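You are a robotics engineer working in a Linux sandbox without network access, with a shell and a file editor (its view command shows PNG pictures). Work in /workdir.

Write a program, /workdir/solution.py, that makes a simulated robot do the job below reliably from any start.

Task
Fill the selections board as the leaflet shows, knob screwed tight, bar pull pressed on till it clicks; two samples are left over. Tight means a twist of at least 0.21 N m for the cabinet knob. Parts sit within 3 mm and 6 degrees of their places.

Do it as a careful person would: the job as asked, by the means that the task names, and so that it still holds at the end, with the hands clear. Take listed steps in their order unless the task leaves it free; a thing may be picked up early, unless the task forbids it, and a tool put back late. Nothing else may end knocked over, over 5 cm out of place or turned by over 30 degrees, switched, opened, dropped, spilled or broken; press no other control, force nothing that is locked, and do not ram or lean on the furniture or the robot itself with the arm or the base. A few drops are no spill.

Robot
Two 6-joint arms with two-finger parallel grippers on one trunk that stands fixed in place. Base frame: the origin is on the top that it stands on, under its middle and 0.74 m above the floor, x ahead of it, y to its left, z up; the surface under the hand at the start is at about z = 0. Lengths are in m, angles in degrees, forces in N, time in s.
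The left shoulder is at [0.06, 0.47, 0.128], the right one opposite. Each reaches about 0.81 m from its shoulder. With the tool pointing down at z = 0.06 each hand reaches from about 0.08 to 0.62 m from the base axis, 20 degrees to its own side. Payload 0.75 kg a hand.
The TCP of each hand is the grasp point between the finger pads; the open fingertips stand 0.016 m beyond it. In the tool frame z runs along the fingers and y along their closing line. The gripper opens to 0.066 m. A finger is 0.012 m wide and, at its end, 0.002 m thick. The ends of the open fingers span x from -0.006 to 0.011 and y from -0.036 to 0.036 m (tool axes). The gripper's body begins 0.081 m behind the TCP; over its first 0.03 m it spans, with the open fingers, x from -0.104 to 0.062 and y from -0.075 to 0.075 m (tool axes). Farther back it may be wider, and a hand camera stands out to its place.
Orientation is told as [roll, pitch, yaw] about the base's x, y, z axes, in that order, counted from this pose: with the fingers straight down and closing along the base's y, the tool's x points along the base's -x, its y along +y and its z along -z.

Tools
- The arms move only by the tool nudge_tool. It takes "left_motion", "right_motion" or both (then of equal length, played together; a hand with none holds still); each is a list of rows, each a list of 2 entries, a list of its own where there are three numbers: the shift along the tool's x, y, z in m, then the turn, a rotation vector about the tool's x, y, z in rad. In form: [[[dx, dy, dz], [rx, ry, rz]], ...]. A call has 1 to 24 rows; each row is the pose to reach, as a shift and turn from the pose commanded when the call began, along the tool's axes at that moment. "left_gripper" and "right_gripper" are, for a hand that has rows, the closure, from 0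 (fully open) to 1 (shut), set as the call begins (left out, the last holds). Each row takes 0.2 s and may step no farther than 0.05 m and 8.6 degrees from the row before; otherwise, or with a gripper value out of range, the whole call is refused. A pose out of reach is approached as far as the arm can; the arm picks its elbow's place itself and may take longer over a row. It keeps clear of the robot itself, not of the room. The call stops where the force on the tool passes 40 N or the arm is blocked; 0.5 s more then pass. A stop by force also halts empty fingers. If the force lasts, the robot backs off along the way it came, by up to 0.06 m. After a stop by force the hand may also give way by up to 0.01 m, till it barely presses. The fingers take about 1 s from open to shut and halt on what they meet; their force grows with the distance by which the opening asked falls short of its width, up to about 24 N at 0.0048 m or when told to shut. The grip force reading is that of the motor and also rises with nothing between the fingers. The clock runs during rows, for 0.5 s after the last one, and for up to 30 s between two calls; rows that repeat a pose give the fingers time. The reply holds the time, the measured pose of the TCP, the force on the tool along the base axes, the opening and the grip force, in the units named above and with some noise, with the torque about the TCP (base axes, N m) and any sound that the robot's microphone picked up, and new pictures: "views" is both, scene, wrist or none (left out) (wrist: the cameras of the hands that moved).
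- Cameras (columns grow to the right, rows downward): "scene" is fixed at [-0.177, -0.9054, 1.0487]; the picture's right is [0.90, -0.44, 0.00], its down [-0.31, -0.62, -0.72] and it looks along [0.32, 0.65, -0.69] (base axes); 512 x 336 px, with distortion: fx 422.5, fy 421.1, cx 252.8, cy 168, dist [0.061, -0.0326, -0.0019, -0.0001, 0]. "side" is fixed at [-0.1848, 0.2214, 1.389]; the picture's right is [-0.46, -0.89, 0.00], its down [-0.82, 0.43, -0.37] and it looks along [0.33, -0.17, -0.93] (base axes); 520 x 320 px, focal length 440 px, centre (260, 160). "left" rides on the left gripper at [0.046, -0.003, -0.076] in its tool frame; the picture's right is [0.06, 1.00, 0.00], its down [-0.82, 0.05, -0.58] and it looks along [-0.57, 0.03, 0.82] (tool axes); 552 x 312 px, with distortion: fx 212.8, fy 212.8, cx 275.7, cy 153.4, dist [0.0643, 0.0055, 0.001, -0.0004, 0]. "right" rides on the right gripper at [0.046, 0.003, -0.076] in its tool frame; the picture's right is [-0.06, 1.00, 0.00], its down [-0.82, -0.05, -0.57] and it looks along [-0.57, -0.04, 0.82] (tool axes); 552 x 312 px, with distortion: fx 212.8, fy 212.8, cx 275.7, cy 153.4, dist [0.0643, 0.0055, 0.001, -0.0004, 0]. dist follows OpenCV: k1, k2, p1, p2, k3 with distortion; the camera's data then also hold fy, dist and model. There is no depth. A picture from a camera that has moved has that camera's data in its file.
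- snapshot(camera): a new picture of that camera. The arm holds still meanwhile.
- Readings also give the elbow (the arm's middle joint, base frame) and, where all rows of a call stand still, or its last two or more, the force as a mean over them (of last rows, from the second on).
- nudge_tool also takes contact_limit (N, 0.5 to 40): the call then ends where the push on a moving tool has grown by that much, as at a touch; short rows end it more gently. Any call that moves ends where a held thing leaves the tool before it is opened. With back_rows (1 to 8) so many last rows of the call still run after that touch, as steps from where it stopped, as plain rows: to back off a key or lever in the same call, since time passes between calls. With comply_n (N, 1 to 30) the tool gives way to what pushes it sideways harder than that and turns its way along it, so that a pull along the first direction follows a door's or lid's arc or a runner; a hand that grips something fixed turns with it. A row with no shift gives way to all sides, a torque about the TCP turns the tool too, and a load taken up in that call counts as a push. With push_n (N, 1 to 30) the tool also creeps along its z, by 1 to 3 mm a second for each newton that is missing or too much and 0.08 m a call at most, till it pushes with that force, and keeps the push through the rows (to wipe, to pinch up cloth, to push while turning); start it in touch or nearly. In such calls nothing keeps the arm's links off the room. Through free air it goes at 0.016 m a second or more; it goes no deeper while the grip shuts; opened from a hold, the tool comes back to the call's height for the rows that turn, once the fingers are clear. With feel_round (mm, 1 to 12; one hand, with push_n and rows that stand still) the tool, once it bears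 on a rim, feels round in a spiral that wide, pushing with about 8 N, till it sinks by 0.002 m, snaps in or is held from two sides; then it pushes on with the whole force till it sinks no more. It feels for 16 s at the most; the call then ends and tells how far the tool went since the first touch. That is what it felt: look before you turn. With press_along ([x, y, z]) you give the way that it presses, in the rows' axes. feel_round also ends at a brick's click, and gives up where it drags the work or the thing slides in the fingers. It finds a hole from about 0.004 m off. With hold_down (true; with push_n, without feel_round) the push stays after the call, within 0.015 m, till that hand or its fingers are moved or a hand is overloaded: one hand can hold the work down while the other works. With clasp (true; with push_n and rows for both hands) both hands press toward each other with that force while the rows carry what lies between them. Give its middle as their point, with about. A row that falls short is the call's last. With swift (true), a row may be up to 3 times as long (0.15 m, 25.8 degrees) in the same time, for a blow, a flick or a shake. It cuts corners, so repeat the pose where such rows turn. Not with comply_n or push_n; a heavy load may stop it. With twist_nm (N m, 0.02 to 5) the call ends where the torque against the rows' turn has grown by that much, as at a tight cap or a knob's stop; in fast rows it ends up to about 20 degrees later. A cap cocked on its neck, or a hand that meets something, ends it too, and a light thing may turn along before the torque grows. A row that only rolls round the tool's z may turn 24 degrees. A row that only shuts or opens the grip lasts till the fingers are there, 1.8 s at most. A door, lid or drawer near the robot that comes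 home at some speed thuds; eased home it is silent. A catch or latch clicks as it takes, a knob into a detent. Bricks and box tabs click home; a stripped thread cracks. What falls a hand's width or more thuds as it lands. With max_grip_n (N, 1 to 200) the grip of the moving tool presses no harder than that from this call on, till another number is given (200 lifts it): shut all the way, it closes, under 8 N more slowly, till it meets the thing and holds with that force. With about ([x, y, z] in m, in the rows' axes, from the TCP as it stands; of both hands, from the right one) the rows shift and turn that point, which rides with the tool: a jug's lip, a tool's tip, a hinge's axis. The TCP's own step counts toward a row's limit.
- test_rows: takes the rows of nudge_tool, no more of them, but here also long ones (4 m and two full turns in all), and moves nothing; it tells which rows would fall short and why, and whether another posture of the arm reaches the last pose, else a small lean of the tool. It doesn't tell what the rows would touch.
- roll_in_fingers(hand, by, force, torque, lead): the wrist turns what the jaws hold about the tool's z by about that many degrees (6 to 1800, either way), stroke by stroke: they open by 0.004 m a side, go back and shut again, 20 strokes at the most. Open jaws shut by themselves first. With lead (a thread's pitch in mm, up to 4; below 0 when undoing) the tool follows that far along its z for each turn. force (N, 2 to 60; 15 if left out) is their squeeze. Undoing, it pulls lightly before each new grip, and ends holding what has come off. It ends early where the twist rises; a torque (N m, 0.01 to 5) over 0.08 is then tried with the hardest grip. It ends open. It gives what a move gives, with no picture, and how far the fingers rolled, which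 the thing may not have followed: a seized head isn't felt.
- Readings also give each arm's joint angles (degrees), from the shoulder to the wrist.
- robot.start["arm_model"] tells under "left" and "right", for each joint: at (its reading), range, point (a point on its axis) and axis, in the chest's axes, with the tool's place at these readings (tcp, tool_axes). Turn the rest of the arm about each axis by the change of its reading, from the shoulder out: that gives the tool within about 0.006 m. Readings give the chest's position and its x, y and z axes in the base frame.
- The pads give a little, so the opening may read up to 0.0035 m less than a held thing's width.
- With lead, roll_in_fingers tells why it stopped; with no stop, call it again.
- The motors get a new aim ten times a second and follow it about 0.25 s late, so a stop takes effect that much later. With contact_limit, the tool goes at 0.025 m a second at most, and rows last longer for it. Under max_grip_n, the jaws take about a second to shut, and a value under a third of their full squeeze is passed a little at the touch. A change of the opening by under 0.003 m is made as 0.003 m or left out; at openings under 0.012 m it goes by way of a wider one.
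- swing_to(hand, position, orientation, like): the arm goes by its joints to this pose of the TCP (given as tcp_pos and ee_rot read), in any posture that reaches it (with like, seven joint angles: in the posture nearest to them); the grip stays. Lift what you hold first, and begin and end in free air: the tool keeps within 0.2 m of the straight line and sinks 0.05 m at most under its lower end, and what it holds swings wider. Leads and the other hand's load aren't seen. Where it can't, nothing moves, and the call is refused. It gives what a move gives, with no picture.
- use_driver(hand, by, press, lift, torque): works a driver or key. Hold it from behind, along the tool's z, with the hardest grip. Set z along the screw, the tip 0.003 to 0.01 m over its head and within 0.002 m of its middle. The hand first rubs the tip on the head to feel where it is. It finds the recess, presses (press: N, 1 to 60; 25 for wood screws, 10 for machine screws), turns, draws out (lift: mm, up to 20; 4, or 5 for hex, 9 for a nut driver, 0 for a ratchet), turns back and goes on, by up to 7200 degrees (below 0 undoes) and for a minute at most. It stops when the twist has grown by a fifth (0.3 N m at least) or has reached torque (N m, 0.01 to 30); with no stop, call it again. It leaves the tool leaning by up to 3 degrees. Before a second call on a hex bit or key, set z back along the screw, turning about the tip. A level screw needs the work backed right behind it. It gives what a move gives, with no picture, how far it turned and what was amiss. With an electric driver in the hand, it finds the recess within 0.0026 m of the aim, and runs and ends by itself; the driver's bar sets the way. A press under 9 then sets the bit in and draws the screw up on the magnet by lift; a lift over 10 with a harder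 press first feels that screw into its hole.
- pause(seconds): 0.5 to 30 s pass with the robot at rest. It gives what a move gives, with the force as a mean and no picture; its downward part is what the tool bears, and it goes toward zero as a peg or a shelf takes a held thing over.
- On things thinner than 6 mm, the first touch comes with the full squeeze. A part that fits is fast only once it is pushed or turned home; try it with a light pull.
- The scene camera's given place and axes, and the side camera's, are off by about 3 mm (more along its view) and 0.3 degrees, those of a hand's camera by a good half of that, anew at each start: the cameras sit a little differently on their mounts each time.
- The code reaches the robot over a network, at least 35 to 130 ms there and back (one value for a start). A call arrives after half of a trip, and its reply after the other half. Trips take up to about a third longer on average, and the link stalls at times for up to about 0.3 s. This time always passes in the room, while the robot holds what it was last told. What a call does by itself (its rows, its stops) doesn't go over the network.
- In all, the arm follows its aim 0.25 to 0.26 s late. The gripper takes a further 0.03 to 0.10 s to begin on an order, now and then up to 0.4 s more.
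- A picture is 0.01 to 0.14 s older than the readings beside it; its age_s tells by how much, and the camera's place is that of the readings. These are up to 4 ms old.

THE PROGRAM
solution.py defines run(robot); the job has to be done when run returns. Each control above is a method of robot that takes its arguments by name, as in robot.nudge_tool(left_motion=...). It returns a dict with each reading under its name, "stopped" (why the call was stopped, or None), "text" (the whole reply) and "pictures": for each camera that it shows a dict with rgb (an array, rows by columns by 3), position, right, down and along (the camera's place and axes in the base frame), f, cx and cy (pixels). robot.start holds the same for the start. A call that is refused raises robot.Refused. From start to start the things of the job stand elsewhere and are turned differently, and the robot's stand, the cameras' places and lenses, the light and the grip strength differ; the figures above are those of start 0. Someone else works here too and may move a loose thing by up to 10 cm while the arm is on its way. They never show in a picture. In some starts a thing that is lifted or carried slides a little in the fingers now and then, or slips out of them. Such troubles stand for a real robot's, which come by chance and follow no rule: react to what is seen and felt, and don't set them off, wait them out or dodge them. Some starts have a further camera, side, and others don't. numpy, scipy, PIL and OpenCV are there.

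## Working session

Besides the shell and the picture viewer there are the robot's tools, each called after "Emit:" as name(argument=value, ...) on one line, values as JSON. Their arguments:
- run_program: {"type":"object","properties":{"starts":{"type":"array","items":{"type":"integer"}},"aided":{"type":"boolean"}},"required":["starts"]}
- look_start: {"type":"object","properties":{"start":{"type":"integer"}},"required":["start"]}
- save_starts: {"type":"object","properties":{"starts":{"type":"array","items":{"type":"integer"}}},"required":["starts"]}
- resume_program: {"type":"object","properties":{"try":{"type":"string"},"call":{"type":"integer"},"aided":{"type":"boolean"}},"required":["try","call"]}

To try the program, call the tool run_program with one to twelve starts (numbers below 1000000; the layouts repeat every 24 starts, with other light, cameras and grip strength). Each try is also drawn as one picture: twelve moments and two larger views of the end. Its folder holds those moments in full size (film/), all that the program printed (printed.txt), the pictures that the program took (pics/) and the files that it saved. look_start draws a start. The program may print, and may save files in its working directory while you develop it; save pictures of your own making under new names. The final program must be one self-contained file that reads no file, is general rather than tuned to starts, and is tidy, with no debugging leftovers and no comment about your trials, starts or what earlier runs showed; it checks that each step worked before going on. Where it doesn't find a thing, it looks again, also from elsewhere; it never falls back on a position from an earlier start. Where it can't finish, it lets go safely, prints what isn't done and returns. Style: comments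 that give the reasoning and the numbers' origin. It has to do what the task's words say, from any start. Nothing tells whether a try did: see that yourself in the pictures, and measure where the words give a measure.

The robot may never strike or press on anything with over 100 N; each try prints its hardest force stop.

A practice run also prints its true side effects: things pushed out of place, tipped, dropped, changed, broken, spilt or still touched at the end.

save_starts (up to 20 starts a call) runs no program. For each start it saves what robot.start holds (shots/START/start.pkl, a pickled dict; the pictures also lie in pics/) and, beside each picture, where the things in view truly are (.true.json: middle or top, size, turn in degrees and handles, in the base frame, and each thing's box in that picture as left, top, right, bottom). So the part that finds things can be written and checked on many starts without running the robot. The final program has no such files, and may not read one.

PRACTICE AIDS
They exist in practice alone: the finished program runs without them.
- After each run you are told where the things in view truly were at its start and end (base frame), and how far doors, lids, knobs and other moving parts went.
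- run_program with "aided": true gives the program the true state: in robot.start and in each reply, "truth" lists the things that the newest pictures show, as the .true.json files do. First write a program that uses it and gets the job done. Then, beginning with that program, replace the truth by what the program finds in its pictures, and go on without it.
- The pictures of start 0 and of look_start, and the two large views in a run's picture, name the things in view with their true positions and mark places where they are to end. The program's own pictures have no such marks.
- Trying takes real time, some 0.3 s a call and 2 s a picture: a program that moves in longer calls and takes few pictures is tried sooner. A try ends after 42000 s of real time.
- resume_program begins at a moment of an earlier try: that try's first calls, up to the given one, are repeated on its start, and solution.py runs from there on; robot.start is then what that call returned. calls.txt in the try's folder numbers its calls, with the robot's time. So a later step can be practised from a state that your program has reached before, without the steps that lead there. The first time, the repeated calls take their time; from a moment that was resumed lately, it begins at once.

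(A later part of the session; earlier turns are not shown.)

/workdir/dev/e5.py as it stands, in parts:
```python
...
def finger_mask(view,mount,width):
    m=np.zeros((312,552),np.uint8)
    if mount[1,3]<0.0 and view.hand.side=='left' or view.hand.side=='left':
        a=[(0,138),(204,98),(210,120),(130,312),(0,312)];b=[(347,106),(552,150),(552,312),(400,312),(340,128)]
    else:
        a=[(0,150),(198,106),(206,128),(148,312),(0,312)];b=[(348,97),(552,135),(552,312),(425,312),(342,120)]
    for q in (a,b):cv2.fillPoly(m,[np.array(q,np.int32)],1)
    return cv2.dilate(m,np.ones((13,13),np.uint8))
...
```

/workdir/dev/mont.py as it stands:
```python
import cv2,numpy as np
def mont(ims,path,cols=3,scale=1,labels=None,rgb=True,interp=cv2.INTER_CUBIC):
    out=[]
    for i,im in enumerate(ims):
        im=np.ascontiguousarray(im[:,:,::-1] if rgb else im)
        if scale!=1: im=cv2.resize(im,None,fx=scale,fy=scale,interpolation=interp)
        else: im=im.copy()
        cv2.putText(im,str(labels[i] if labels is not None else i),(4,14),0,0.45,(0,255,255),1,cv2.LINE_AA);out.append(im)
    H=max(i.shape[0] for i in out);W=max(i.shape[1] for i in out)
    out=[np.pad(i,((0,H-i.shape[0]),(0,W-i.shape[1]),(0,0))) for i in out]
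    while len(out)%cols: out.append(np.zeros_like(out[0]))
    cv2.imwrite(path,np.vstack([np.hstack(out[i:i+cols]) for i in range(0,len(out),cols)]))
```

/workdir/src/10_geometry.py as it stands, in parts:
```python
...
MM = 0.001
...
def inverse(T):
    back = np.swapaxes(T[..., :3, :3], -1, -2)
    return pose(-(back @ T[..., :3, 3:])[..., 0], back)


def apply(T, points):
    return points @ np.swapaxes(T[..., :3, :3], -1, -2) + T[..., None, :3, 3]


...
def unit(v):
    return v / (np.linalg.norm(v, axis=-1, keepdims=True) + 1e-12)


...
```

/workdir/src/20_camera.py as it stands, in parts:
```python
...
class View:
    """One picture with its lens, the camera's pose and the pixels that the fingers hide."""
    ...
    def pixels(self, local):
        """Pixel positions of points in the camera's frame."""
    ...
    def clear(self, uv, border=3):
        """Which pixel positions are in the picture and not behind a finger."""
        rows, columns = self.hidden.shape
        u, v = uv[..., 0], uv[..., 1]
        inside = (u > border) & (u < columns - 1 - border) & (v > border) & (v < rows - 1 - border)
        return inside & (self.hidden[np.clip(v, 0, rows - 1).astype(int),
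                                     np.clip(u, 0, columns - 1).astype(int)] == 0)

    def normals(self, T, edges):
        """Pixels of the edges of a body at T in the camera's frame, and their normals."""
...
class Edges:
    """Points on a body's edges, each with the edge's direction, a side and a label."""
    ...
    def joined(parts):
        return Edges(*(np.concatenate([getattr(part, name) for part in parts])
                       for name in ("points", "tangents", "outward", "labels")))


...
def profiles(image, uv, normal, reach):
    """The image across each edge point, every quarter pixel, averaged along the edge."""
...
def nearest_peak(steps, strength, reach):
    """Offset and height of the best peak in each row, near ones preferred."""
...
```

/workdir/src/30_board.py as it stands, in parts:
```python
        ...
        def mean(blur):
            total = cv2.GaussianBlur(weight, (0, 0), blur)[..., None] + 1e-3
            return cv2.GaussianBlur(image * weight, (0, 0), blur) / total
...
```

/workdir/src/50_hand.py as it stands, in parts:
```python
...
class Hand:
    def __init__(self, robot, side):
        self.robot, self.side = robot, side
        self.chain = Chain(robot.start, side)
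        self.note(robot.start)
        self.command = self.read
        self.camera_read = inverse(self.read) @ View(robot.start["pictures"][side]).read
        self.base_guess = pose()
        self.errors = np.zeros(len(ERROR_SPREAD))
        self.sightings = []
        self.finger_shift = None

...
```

View /workdir/tmp/a.png

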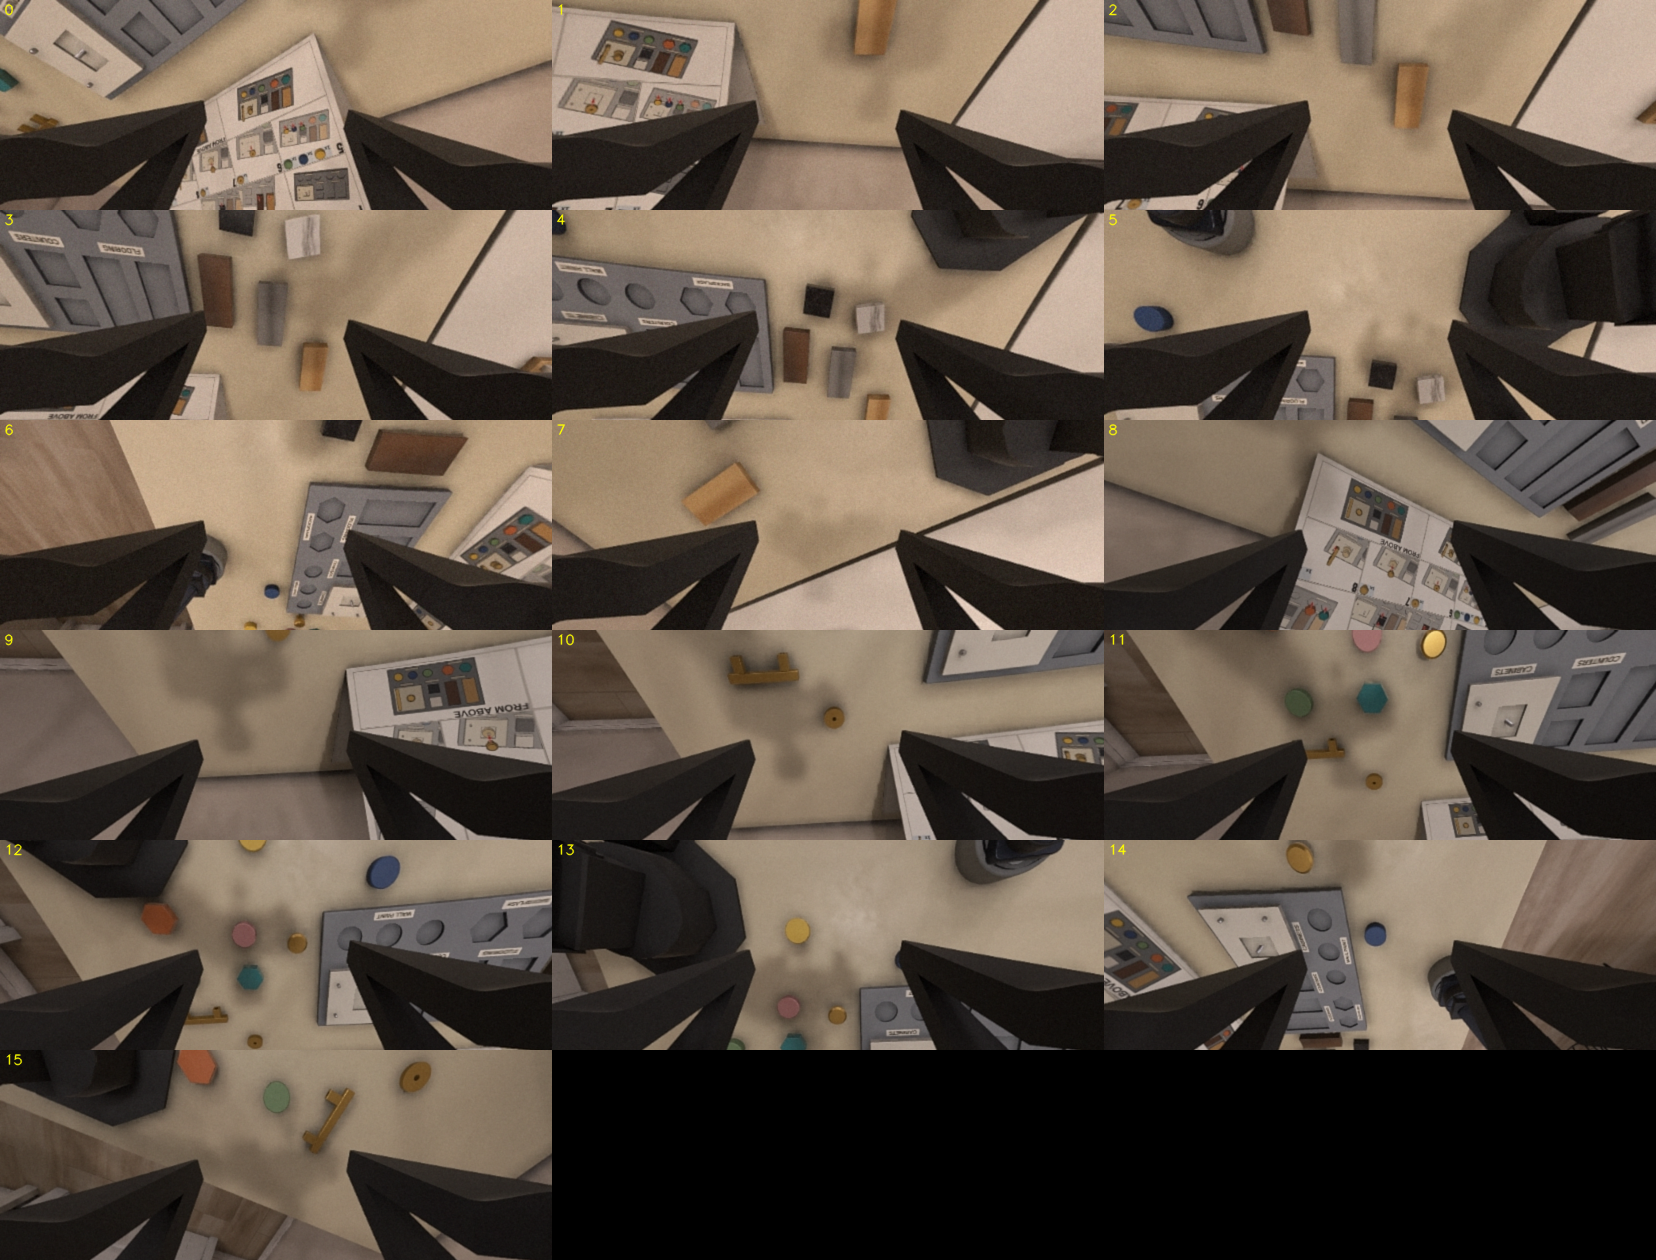

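View /workdir/tmp/b.png

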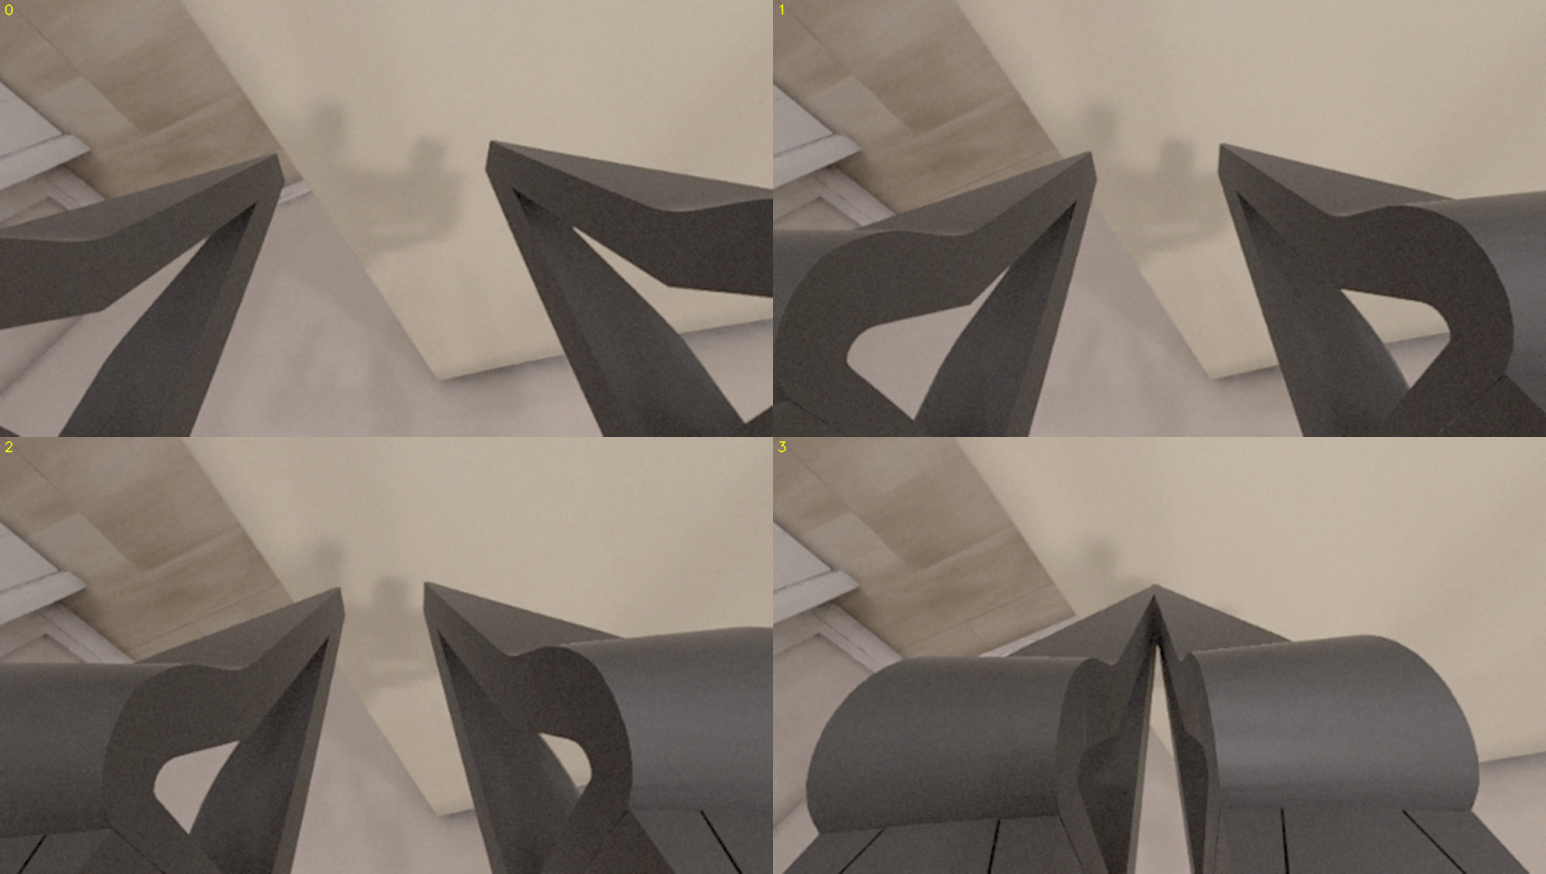

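```bash
cd /workdir; cat > dev/load.py <<'EOF'
import sys,pickle,time,glob;sys.path.insert(0,'/workdir/dev')
for f in sorted(glob.glob('/workdir/src/[0-8]*.py')): exec(compile(open(f).read(),f,'exec'))
from mont import mont
np.set_printoptions(precision=2,suppress=True,linewidth=200)
def view_of(d):
    v=View.__new__(View);v.__dict__.update({k:d[k] for k in('rgb','read','pose','focal','centre','dist','joints','width')});v.hidden=np.zeros(v.rgb.shape[:2],np.uint8);v.mount=d['mount']
    if 'finger_mask' in globals(): v.hidden=finger_mask(v,d['mount'],d['width'])
    return v
EOF
cat > tmp/t.py <<'EOF'
exec(open('dev/load.py').read())
from scipy.optimize import least_squares
D=[d for d in pickle.load(open('runs/008_start0/data.pkl','rb')) if d['tag']=='finger'][:5]
V=[view_of(d) for d in D];M=D[0]['mount'];print(M[:3,3]*1000,D[0]['camera_read'][:3,3]*1000)
# A near tip corner, B far tip corner, C ridge at z=-25, E inner far edge at z=-40 (mm; y beyond half the opening)
p=np.array([6,0.5,16,-6,0.5,16,14,22,-8,4,0.])
def edges(p,w):
    A,B,C,E=p[0:3],p[3:6],np.r_[p[6:8],-25],np.r_[p[8:10],-40];out=[]
    for s in(1,-1):
        f=lambda P:np.array([P[0],s*(P[1]+w*500)+p[10],P[2]])*MM
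        for a,b,n,o in((A,C,np.linspace(.06,.7 if w>0.045 else 0.55,14),[1,0,0]),(A,B,np.linspace(.15,.85,5),[0,-s,0]),(B,E,np.linspace(.05,.8,16),[0,-s,0])):
            out.append(Edges(f(a)+n[:,None]*(f(b)-f(a)),unit(f(b)-f(a)),np.array(o,float)))
    return Edges.joined(out)
for reach in (16,12,8,5,3,2,2):
    obs=[]
    for v in V:
        e=edges(p,v.width);uv,n=v.normals(inverse(M),e);o,h=nearest_peak(*profiles(v.rgb.mean(2).astype(np.float32),uv,n,reach),reach);obs.append((uv+o[:,None]*n,n,(h>8)&v.clear(uv)))
    def res(p): return np.concatenate([((v.pixels(apply(inverse(M),edges(p,v.width).points))-q)*n).sum(1)*k for v,(q,n,k) in zip(V,obs)]+[[(p[2]-p[5])*1]])
    r=least_squares(res,p,loss='cauchy',f_scale=reach/5);p=r.x;print(p,np.median(abs(r.fun)))
ims=[]
for v in (V[0],V[3]):
    im=cv2.resize((255*(v.rgb/255.)**0.55).astype(np.uint8),None,fx=2,fy=2)
    for a in v.pixels(apply(inverse(M),edges(p,v.width).points)): cv2.circle(im,tuple(((a+0.5)*2).astype(int)),1,(255,0,0),-1)
    ims.append(im[150:500,200:900])
mont(ims,'tmp/a.png',2)
# horizon of the finger's base
for v in V[2:]+[view_of(d) for d in pickle.load(open('runs/008_start0/data.pkl','rb')) if d['tag']=='finger'][5:6]:
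    out=[]
    for u in (20,60,100,140,180,380,420,460,500,540):
        col=v.rgb[:,u].mean(1);r=100+np.argmax(col[100:]<22);ray=M[:3,:3]@np.r_[cv2.undistortPoints(np.array([[[u,r]]],float),np.array([[212.8,0,275.7],[0,212.8,153.4],[0,0,1]]),v.dist)[0,0],1]
        out.append(round(float(-ray[0]/ray[2]),2))
    print(v.width,out)
EOF
python3 tmp/t.py
```

```text
[ 45.28   3.14 -73.95] [ 46.55   2.6  -76.83]
[  9.27  -0.18  14.53  -1.96   0.17  12.82  16.01  21.61 -18.03   5.24  -0.25] 0.12720969474432342
[  9.08   0.13  14.78  -1.05  -0.08  14.5   16.19  21.04 -20.53   5.45  -0.25] 0.08907642577804405
[  9.16   0.12  14.65  -1.04  -0.07  14.32  16.19  20.93 -20.59   5.45  -0.25] 0.08814604958404679
[  9.17   0.11  14.63  -1.04  -0.07  14.32  16.18  20.94 -20.58   5.45  -0.25] 0.08726297506886689
[  9.17   0.11  14.61  -1.04  -0.07  14.3   16.19  20.92 -20.58   5.45  -0.24] 0.09151744985770185
[  9.19   0.1   14.58  -1.05  -0.07  14.28  16.18  20.99 -20.58   5.44  -0.24] 0.0911938992384907
[  9.18   0.11  14.6   -1.03  -0.07  14.28  16.19  20.95 -20.58   5.45  -0.24] 0.08917675021788574
0.0401 [0.97, 0.76, 0.75, 0.75, 0.67, 0.68, 0.75, 0.73, 0.9, 2.21]
0.0259 [1.35, 1.51, 0.81, 0.73, 0.73, 0.74, 0.8, 2.19, 1.94, 0.48]
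0.013 [1.45, 1.43, 1.49, 1.06, 0.73, 1.11, 0.44, 0.45, 0.47, 2.06]
0.0 [0.34, 1.51, 1.58, 1.61, 1.49, 0.42, 0.44, 2.12, 0.47, 0.48]
```

View /workdir/tmp/a.png

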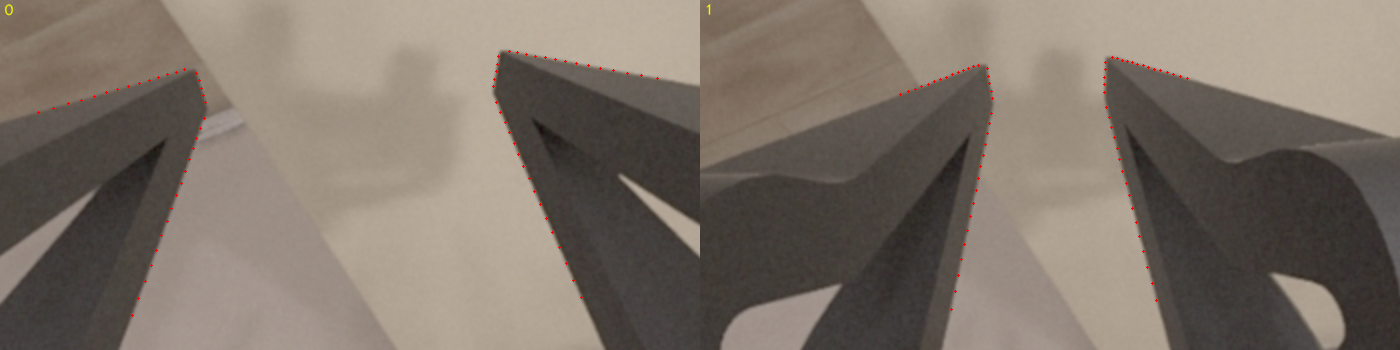

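```bash
cd /workdir && ls -la . src dev runs && cat src/10_geometry.py
```

```text
.:
total 72
drwxr-xr-x  9 agent agent  4096 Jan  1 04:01 .
drwxr-xr-x 22 root  root   4096 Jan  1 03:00 ..
drwxr-xr-x  2 agent agent  4096 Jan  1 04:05 dev
drwxr-xr-x  2 agent agent  4096 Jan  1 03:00 pics
drwxr-xr-x 10 agent agent  4096 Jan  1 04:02 runs
drwxr-xr-x 26 agent agent  4096 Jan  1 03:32 shots
-rw-r--r--  1 agent agent 30506 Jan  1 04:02 solution.py
drwxr-xr-x  2 agent agent  4096 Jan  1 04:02 src
drwxr-xr-x  3 agent agent  4096 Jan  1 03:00 start0
drwxr-xr-x  2 agent agent  4096 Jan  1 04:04 tmp

dev:
total 88
drwxr-xr-x 2 agent agent 4096 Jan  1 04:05 .
drwxr-xr-x 9 agent agent 4096 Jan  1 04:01 ..
-rw-r--r-- 1 agent agent  642 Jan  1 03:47 ba.py
-rw-r--r-- 1 agent agent 2028 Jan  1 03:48 ba2.py
-rw-r--r-- 1 agent agent 6330 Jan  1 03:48 brd.py
-rw-r--r-- 1 agent agent 1429 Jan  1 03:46 cam.py
-rw-r--r-- 1 agent agent  396 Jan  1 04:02 common.py
-rw-r--r-- 1 agent agent  545 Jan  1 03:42 e1.py
-rw-r--r-- 1 agent agent 1015 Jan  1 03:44 e2.py
-rw-r--r-- 1 agent agent 1256 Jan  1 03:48 e3.py
-rw-r--r-- 1 agent agent 1381 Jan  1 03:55 e4.py
-rw-r--r-- 1 agent agent 4389 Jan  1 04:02 e5.py
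-rw-r--r-- 1 agent agent 3140 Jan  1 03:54 em.py
-rw-r--r-- 1 agent agent 1384 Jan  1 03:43 kin.py
-rw-r--r-- 1 agent agent 1933 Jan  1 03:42 lib0.py
-rw-r--r-- 1 agent agent 3082 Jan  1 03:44 lib1.py
-rw-r--r-- 1 agent agent  535 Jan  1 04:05 load.py
-rwxr-xr-x 1 agent agent   62 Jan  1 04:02 mk.sh
-rw-r--r-- 1 agent agent  731 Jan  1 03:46 mont.py
-rw-r--r-- 1 agent agent  938 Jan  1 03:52 trk.py

runs:
total 40
drwxr-xr-x 10 agent agent 4096 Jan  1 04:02 .
drwxr-xr-x  9 agent agent 4096 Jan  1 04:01 ..
drwxr-xr-x  3 agent agent 4096 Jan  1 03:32 003_start1
drwxr-xr-x  4 agent agent 4096 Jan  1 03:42 004_start0
drwxr-xr-x  4 agent agent 4096 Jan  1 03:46 005_start0
drwxr-xr-x  4 agent agent 4096 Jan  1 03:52 006_start1
drwxr-xr-x  4 agent agent 4096 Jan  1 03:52 006_start2
drwxr-xr-x  4 agent agent 4096 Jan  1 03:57 007_start0
drwxr-xr-x  4 agent agent 4096 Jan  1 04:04 008_start0
drwxr-xr-x  4 agent agent 4096 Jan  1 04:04 008_start2

src:
total 40
drwxr-xr-x 2 agent agent 4096 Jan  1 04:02 .
drwxr-xr-x 9 agent agent 4096 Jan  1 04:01 ..
-rw-r--r-- 1 agent agent 5440 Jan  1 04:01 10_geometry.py
-rw-r--r-- 1 agent agent 6632 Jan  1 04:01 20_camera.py
-rw-r--r-- 1 agent agent 7122 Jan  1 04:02 30_board.py
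-rw-r--r-- 1 agent agent 6527 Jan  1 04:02 50_hand.py
import cv2
import numpy as np
from scipy.spatial.transform import Rotation

MM = 0.001
DEG = np.pi / 180
UP = np.array([0.0, 0.0, 1.0])
TOOL_DOWN = np.diag([-1.0, 1.0, -1.0])  # the tool's axes at roll = pitch = yaw = 0


# --------------------------------------------------------------------------------------
# Geometry. A pose is a 4 x 4 matrix; most helpers also take stacks of them.
# --------------------------------------------------------------------------------------
def pose(position=(0, 0, 0), rotation=np.eye(3)):
    position, rotation = np.asarray(position, float), np.asarray(rotation, float)
    out = np.zeros(np.broadcast_shapes(position.shape[:-1], rotation.shape[:-2]) + (4, 4))
    out[..., :3, :3], out[..., :3, 3], out[..., 3, 3] = rotation, position, 1
    return out


def inverse(T):
    back = np.swapaxes(T[..., :3, :3], -1, -2)
    return pose(-(back @ T[..., :3, 3:])[..., 0], back)


def apply(T, points):
    return points @ np.swapaxes(T[..., :3, :3], -1, -2) + T[..., None, :3, 3]


def turn(axis, angle):
    """Rotation about axis 0, 1 or 2."""
    c, s = np.cos(angle), np.sin(angle)
    i, j = (axis + 1) % 3, (axis + 2) % 3
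    out = np.zeros(np.shape(angle) + (3, 3))
    out[..., axis, axis] = 1
    out[..., i, i], out[..., i, j], out[..., j, i], out[..., j, j] = c, -s, s, c
    return out


def rotation_of(vector):
    return Rotation.from_rotvec(vector).as_matrix()


def vector_of(rotation):
    return Rotation.from_matrix(rotation).as_rotvec()


def moved(T, step, pivot=None):
    """T shifted by step[:3] and turned by step[3:] about pivot, all in the outer frame."""
    step = np.asarray(step, float)
    pivot = T[:3, 3] if pivot is None else pivot
    spin = rotation_of(step[..., 3:])
    return pose(pivot + spin @ (T[:3, 3] - pivot) + step[..., :3], spin @ T[:3, :3])


def shifted(T, shift):
    return pose(T[:3, 3] + shift, T[:3, :3])


def difference(A, B):
    """The step for which moved(B, step) is A."""
    spin = A[..., :3, :3] @ np.swapaxes(B[..., :3, :3], -1, -2)
    return np.concatenate([A[..., :3, 3] - B[..., :3, 3], vector_of(spin)], axis=-1)


def flat_pose(x, y, z, yaw):
    return pose(np.stack(np.broadcast_arrays(x, y, z), axis=-1), turn(2, yaw))


def yaw_of(T):
    return np.arctan2(T[1, 0], T[0, 0])


def tool_axes(yaw, lean=0.0):
    """Fingers down, yawed, then leaning toward the side that the hand's camera looks to."""
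    return turn(2, yaw) @ turn(1, -lean) @ TOOL_DOWN


def wrap(angle, period=2 * np.pi):
    return (angle + period / 2) % period - period / 2


def unit(v):
    return v / (np.linalg.norm(v, axis=-1, keepdims=True) + 1e-12)


class Chain:
    """Closed-form kinematics of one arm: turret, two links in a plane, spherical wrist."""

    MOVING = [0, 1, 3, 4, 5, 6]  # the third of the seven listed joints is a dummy

    def __init__(self, start, side):
        model = start["arm_model"][side]
        points = np.array(model["point"])
        upper = points[3] - points[1]
        self.mirror = np.sign(model["axis"][0][2])
        self.shoulder = points[1] + start["chest position"]
        self.upper = np.linalg.norm(upper)
        self.fore = np.linalg.norm(points[5] - points[3])
        self.hand = np.linalg.norm(model["tcp"] - points[5])
        self.limits = np.array(model["range"])[self.MOVING] * DEG
        # The elbow stands a little ahead of the line that the shoulder's reading tells.
        outward = turn(2, self.mirror * model["at"][0] * DEG)[:, 0]
        self.bend = np.arctan2(upper @ outward, upper[2]) - model["at"][1] * DEG

    def forward(self, q):
        q = np.moveaxis(np.asarray(q, float), -1, 0)
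        turret = turn(2, self.mirror * q[0])
        upper = turret @ turn(1, q[1] + self.bend)
        fore = turret @ turn(1, q[1] + q[2])
        tool = fore @ turn(2, self.mirror * q[3]) @ turn(1, q[4]) @ turn(2, self.mirror * q[5])
        return pose(self.shoulder + self.upper * upper[..., 2] + self.fore * fore[..., 2]
                    + self.hand * tool[..., 2], tool)

    def joints(self, T):
        """Joint angles with the elbow up and the wrist bent down; NaN where out of reach."""
        wrist = T[..., :3, 3] - self.hand * T[..., :3, 2] - self.shoulder
        out, up = np.hypot(wrist[..., 0], wrist[..., 1]), wrist[..., 2]
        azimuth = np.arctan2(wrist[..., 1], wrist[..., 0])
        cosine = (out**2 + up**2 - self.upper**2 - self.fore**2) / (2 * self.upper * self.fore)
        elbow = np.arccos(np.where(abs(cosine) <= 1, cosine, np.nan))
        lift = np.arctan2(out, up) - np.arctan2(self.fore * np.sin(elbow),
                                                self.upper + self.fore * np.cos(elbow))
        rest = turn(1, -lift - elbow) @ turn(2, -azimuth) @ T[..., :3, :3]
        return np.stack([self.mirror * azimuth, lift - self.bend, elbow + self.bend,
                         self.mirror * np.arctan2(rest[..., 1, 2], rest[..., 0, 2]),
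                         np.arccos(np.clip(rest[..., 2, 2], -1, 1)),
                         self.mirror * np.arctan2(rest[..., 2, 1], -rest[..., 2, 0])], axis=-1)

    def margin(self, q):
        """How far the joints are from their limits, a straight elbow and a straight wrist."""
        low, high = self.limits.T.copy()
        low[2], low[4] = self.bend + 8 * DEG, 15 * DEG
        low[3], high[3] = -100 * DEG, 100 * DEG
        return np.nan_to_num(np.minimum(q - low, high - q).min(axis=-1), nan=-1.0)
```

```bash
cd /workdir && cat src/20_camera.py src/30_board.py
```

```text
# --------------------------------------------------------------------------------------
# Pictures, and fitting the edges of a known shape to them
# --------------------------------------------------------------------------------------
def sample(image, uv):
    """Bilinear look-up at pixel positions of shape (rows, columns, 2)."""
    uv = np.clip(uv, -1e4, 1e4).astype(np.float32)
    return cv2.remap(image, uv[..., 0], uv[..., 1], cv2.INTER_LINEAR,
                     borderMode=cv2.BORDER_REPLICATE)


class View:
    """One picture with its lens, the camera's pose and the pixels that the fingers hide."""

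    def __init__(self, picture):
        self.rgb = np.asarray(picture["rgb"])
        axes = np.array([picture["right"], picture["down"], picture["along"]], float).T
        self.read = pose(picture["position"], Rotation.from_matrix(axes).as_matrix())
        self.pose = self.read
        self.focal = np.array([picture["f"], picture.get("fy", picture["f"])], float)
        self.centre = np.array([picture["cx"], picture["cy"]], float)
        self.dist = np.array(picture.get("dist", np.zeros(5)), float)
        self.hidden = np.zeros(self.rgb.shape[:2], np.uint8)

    def logs(self):
        """Log brightness, warmth (red over blue) and greenness: shade changes only the first."""
        r, g, b = np.moveaxis(np.log(self.rgb.astype(np.float32) + 6), -1, 0)
        return np.dstack([(r + g + b) / 3, r - b, g - (r + b) / 2])

    def pixels(self, local):
        """Pixel positions of points in the camera's frame."""
        xy = np.clip(local[..., :2] / np.maximum(local[..., 2:], 1e-4), -2.5, 2.5)
        x, y = xy[..., 0], xy[..., 1]
        k1, k2, p1, p2, k3 = self.dist
        r = x * x + y * y
        gain = 1 + r * (k1 + r * (k2 + r * k3))
        return self.centre + self.focal * np.stack(
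            [x * gain + 2 * p1 * x * y + p2 * (r + 2 * x * x),
             y * gain + 2 * p2 * x * y + p1 * (r + 2 * y * y)], axis=-1)

    def project(self, points):
        return self.pixels((points - self.pose[:3, 3]) @ self.pose[:3, :3])

    def clear(self, uv, border=3):
        """Which pixel positions are in the picture and not behind a finger."""
        rows, columns = self.hidden.shape
        u, v = uv[..., 0], uv[..., 1]
        inside = (u > border) & (u < columns - 1 - border) & (v > border) & (v < rows - 1 - border)
        return inside & (self.hidden[np.clip(v, 0, rows - 1).astype(int),
                                     np.clip(u, 0, columns - 1).astype(int)] == 0)

    def normals(self, T, edges):
        """Pixels of the edges of a body at T in the camera's frame, and their normals."""
        local = apply(T, edges.points)
        uv = self.pixels(local)
        along = self.pixels(local + 0.1 * MM * edges.tangents @ T[:3, :3].T) - uv
        across = self.pixels(local + 0.1 * MM * edges.outward @ T[:3, :3].T) - uv
        normal = unit(along[:, ::-1] * [1, -1])
        return uv, normal * np.sign((normal * across).sum(axis=1, keepdims=True))


class Edges:
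    """Points on a body's edges, each with the edge's direction, a side and a label."""

    def __init__(self, points, tangents, outward, labels=0):
        self.points = np.asarray(points, float)
        self.tangents = np.broadcast_to(tangents, self.points.shape)
        self.outward = np.broadcast_to(outward, self.points.shape)
        self.labels = np.broadcast_to(labels, len(self.points))

    def __len__(self):
        return len(self.points)

    def __getitem__(self, keep):
        return Edges(self.points[keep], self.tangents[keep], self.outward[keep], self.labels[keep])

    @staticmethod
    def joined(parts):
        return Edges(*(np.concatenate([getattr(part, name) for part in parts])
                       for name in ("points", "tangents", "outward", "labels")))


def rectangle(length, width):
    return np.array([[-1, -1], [1, -1], [1, 1], [-1, 1]]) * [length / 2, width / 2]


def regular(across, corners):
    """A regular polygon, anticlockwise, with one flat facing x."""
    angles = (np.arange(corners) + 0.5) * 2 * np.pi / corners
    return across / 2 / np.cos(np.pi / corners) * np.c_[np.cos(angles), np.sin(angles)]


def rim(polygon, z, spacing, side=1, label=0):
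    """Edges round a level polygon; side -1 makes them face inward."""
    parts = []
    for a, b in zip(polygon, np.roll(polygon, -1, axis=0)):
        length = np.linalg.norm(b - a)
        count = max(1, int(length / spacing))
        tangent = np.r_[(b - a) / length, 0]
        along = (np.arange(count) + 0.5) / count * length
        parts.append(Edges(np.r_[a, z] + along[:, None] * tangent, tangent,
                           side * np.cross(tangent, UP), label))
    return Edges.joined(parts)


def profiles(image, uv, normal, reach):
    """The image across each edge point, every quarter pixel, averaged along the edge."""
    steps = np.arange(-reach - 0.75, reach + 0.76, 0.25)
    line = uv[:, None] + steps[None, :, None] * normal[:, None]
    along = (normal[:, ::-1] * [1, -1])[:, None]
    values = sum(sample(image, line + k * along) for k in (-1, 0, 1)) / 3
    return steps[3:-3], values[:, 6:] - values[:, :-6]


def nearest_peak(steps, strength, reach):
    """Offset and height of the best peak in each row, near ones preferred."""
    middle = strength[:, 1:-1]
    peak = (middle >= strength[:, :-2]) & (middle > strength[:, 2:])
    best = np.argmax(np.where(peak, middle * np.exp(-0.6 * (steps[1:-1] / reach) ** 2), -9), axis=1)
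    rows = np.arange(len(best))
    a, b, c = (strength[rows, best + k] for k in range(3))
    fraction = np.clip(0.5 * (a - c) / np.minimum(a - 2 * b + c, -1e-9), -1, 1)
    return steps[best + 1] + 0.25 * fraction, np.where(peak[rows, best], b, 0)


def slopes(function, size):
    """Value and Jacobian at zero of a function that takes a stack of steps."""
    values = function(np.vstack([np.zeros(size), 1e-6 * np.eye(size)]))
    return values[0], (values[1:] - values[0]).T / 1e-6


def evolve(score, spread, rounds, first=3000, later=600):
    """Population search for the step with the best score(steps, round)."""
    random = np.random.default_rng(0)
    steps = random.normal(size=(first, len(spread))) * spread
    steps[0] = 0
    for number in range(rounds):
        prior = 0.003 * ((steps / spread) ** 2).sum(axis=1)
        elite = steps[np.argsort(prior - score(steps, number))[:40]]
        a, b, c = elite[random.integers(len(elite), size=(3, later))]
        noise = random.normal(size=a.shape) * spread * 0.05 * 0.8**number
        steps = np.vstack([elite, a + 0.45 * (b - c) + noise])
    return elite[0]


# --------------------------------------------------------------------------------------
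# The board. Its frame has the origin on the table under its middle, x toward the leaflet
# and y to the left. The figures were measured by triangulation from hand-camera pictures.
# --------------------------------------------------------------------------------------
BOARD_SIZE = (219 * MM, 348.6 * MM)
BOARD_TOP = 18 * MM
DOOR_MIDDLE, DOOR_SIZE, DOOR_TOP = np.array([40, -103]) * MM, (113.7 * MM, 115.6 * MM), 30 * MM
STUD, STUD_FOOT, STUD_TOP = np.array([40, -95]) * MM, 24 * MM, 45 * MM
PINS, PIN_TOP = np.array([40, -146]) * MM, 38 * MM  # midway between the two pins
LABELS = np.array([[-28, 100], [-28, 0], [-28, -103], [-99.1, 100], [-99.1, -72]]) * MM
LABEL_SHAPE = rectangle(11.4 * MM, 56.3 * MM)

# Which sample goes into which recess, in the order of the leaflet's steps 2 to 5.
RECESSES = {
    "oak": ((40, 135), rectangle(111 * MM, 46.9 * MM)),
    "walnut": ((40, 68), rectangle(111 * MM, 46.9 * MM)),
    "marble": ((72, 0), rectangle(45.9 * MM, 45.9 * MM)),
    "granite": ((8, 0), rectangle(45.9 * MM, 45.9 * MM)),
    "teal": ((-68, 135), regular(42.8 * MM, 6)),
    "orange": ((-68, 68), regular(42.8 * MM, 6)),
    "green": ((-68, -12), regular(38.7 * MM, 28)),
    "blue": ((-68, -72), regular(38.7 * MM, 28)),
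    "yellow": ((-68, -132), regular(38.7 * MM, 28)),
}
RECESS_RIMS = {name: np.array(at) * MM + shape for name, (at, shape) in RECESSES.items()}
DOOR_RIM = DOOR_MIDDLE + rectangle(*DOOR_SIZE)
DOOR_PANEL = STUD + rectangle(49.8 * MM, 39.8 * MM)

# Every edge faces its brighter side. The label tells recesses (their number), outlines
# that show only against what lies behind them (-2) and the rest (-1).
BOARD_EDGES = Edges.joined(
    [rim(shape, BOARD_TOP, 4 * MM, 1, number) for number, shape in enumerate(RECESS_RIMS.values())]
    + [rim(at + LABEL_SHAPE, BOARD_TOP, 4 * MM, -1, -1) for at in LABELS]
    + [rim(DOOR_PANEL, DOOR_TOP, 4 * MM, 1, -1), rim(DOOR_RIM, DOOR_TOP, 5 * MM, -1, -2),
       rim(rectangle(*BOARD_SIZE), BOARD_TOP, 7 * MM, 1, -2)])


def board_edges(eye, filled):
    """The edges that can be seen from eye (in the board's frame)."""
    edges = BOARD_EDGES
    points, sight = edges.points, eye - edges.points
    low = points[:, 2] < DOOR_TOP - MM
    facing = (sight * edges.outward).sum(axis=1) * np.where(low, 1, -1) > 0
    crossing = points + sight * ((DOOR_TOP - points[:, 2]) / sight[:, 2])[:, None]
    behind_door = low & (abs(crossing[:, :2] - DOOR_MIDDLE) < np.add(DOOR_SIZE, 3 * MM) / 2).all(1)
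    covered = np.isin(edges.labels, [n for n, name in enumerate(RECESSES) if name in filled])
    return edges[~(behind_door | covered | facing & (edges.labels == -2))]


def fit_board(view, spread, filled=()):
    """The camera's pose that lays the board's edges on the picture.

    spread is how far (m, rad) the view's pose may be off. Returns the pose, its information
    matrix and the share of the edge points that were found, or None."""
    camera = view.pose
    edges = board_edges(camera[:3, 3], filled)
    bright = view.logs()[..., 0].copy()
    uv, normal = view.normals(inverse(camera), edges)
    seen = view.clear(uv)
    if seen.sum() < 60:
        return None
    pivot = camera[:3, 3] + 0.1 * camera[:3, 2]
    points, normal = edges.points[seen][::2], normal[seen][::2]
    blurs = [b for b in (5, 5, 4, 3, 3, 2, 2, 1.5, 1.5, 1, 1) if b < 1.5 + 100 * spread[1]]
    gradients = {}
    for blur in set(blurs):
        smooth = cv2.GaussianBlur(bright, (0, 0), blur)
        free = cv2.dilate(view.hidden, np.ones((int(2 * blur) + 1,) * 2, np.uint8)) == 0
        gradients[blur] = np.dstack([cv2.Sobel(smooth, cv2.CV_32F, 1 - k, k, scale=blur / 8) * free
                                     for k in (0, 1)])

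    def score(steps, number):
        uv = view.pixels(apply(inverse(moved(camera, steps, pivot)), points))
        rise = (sample(gradients[blurs[number]], uv) * normal).sum(axis=-1)
        return np.tanh(rise / 0.05).mean(axis=1)

    wide = spread[1] > DEG
    step = evolve(score, np.repeat(spread, 3), len(blurs), *((6000, 1200) if wide else (1000, 400)))
    camera = moved(camera, step, pivot)
    for reach in (3, 2, 2, 2):
        uv, normal = view.normals(inverse(camera), edges)
        seen = view.clear(uv)
        if seen.sum() < 60:
            return None
        points, uv, normal = edges.points[seen], uv[seen], normal[seen]
        offset, height = nearest_peak(*profiles(bright, uv, normal, reach), reach)
        found = uv + offset[:, None] * normal
        trust = np.clip(height / 0.12, 0, 1) * (height > 0.03)
        for _ in range(3):
            miss, jacobian = slopes(lambda steps: ((view.pixels(apply(
                inverse(moved(camera, steps)), points)) - found) * normal).sum(axis=-1), 6)
            weight = trust / (1 + (miss / (0.2 * reach)) ** 2)
            information = jacobian.T @ (jacobian * weight[:, None]) + 100 * np.eye(6)
            camera = moved(camera, -np.linalg.solve(information, jacobian.T @ (weight * miss)))
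    share = np.mean((abs(miss) < 0.7) & (trust > 0.2))
    # Neighbouring edge points err together, hence 0.5 px where a single one gives 0.2 px.
    return camera, information / 0.5**2, share


def board_template(pixel):
    """Brightness and warmth of the board from above, against those of the table."""
    half = int(0.23 / pixel)
    image = np.zeros((2 * half + 1, 2 * half + 1, 2), np.float32)

    def paint(polygon, value):
        cv2.fillPoly(image, [np.round((polygon[:, ::-1] / pixel + half) * 16).astype(np.int32)],
                     value, shift=4)

    paint(rectangle(*BOARD_SIZE), (-0.35, -0.4))
    for shape in RECESS_RIMS.values():
        paint(shape, (-0.55, -0.4))
    for shape in [DOOR_RIM] + [at + LABEL_SHAPE for at in LABELS]:
        paint(shape, (0.1, -0.15))
    return image


def locate_board(view):
    """A first guess of the board's pose: correlate its plan with the picture laid flat."""
    pixel = 4 * MM
    xs, ys = np.arange(-0.1, 0.7, pixel), np.arange(-0.48, 0.48, pixel)
    uv = view.project(np.stack(np.broadcast_arrays(xs[:, None], ys, BOARD_TOP), axis=-1))
    seen = view.clear(uv).astype(np.float32)[..., None]

    def band(image, weight):
        def mean(blur):
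            total = cv2.GaussianBlur(weight, (0, 0), blur)[..., None] + 1e-3
            return cv2.GaussianBlur(image * weight, (0, 0), blur) / total
        return np.clip((mean(1.2) - mean(7)) * np.float32([1, 2]), -0.3, 0.3) * weight

    flat = band(sample(view.logs(), uv)[..., :2], seen)
    plan = board_template(pixel)
    plan = band(plan, np.ones_like(plan[..., :1]))
    half, best = len(plan) // 2, (-np.inf, None)
    for yaw in range(-40, 41, 4):
        spin = cv2.getRotationMatrix2D((half, half), yaw, 1)
        match = cv2.matchTemplate(flat, cv2.warpAffine(plan, spin, plan.shape[:2]), cv2.TM_CCORR)
        row, column = np.unravel_index(match.argmax(), match.shape)
        if match.max() > best[0]:
            best = match.max(), flat_pose(xs[row + half], ys[column + half], 0, yaw * DEG)
    return best[1]
```

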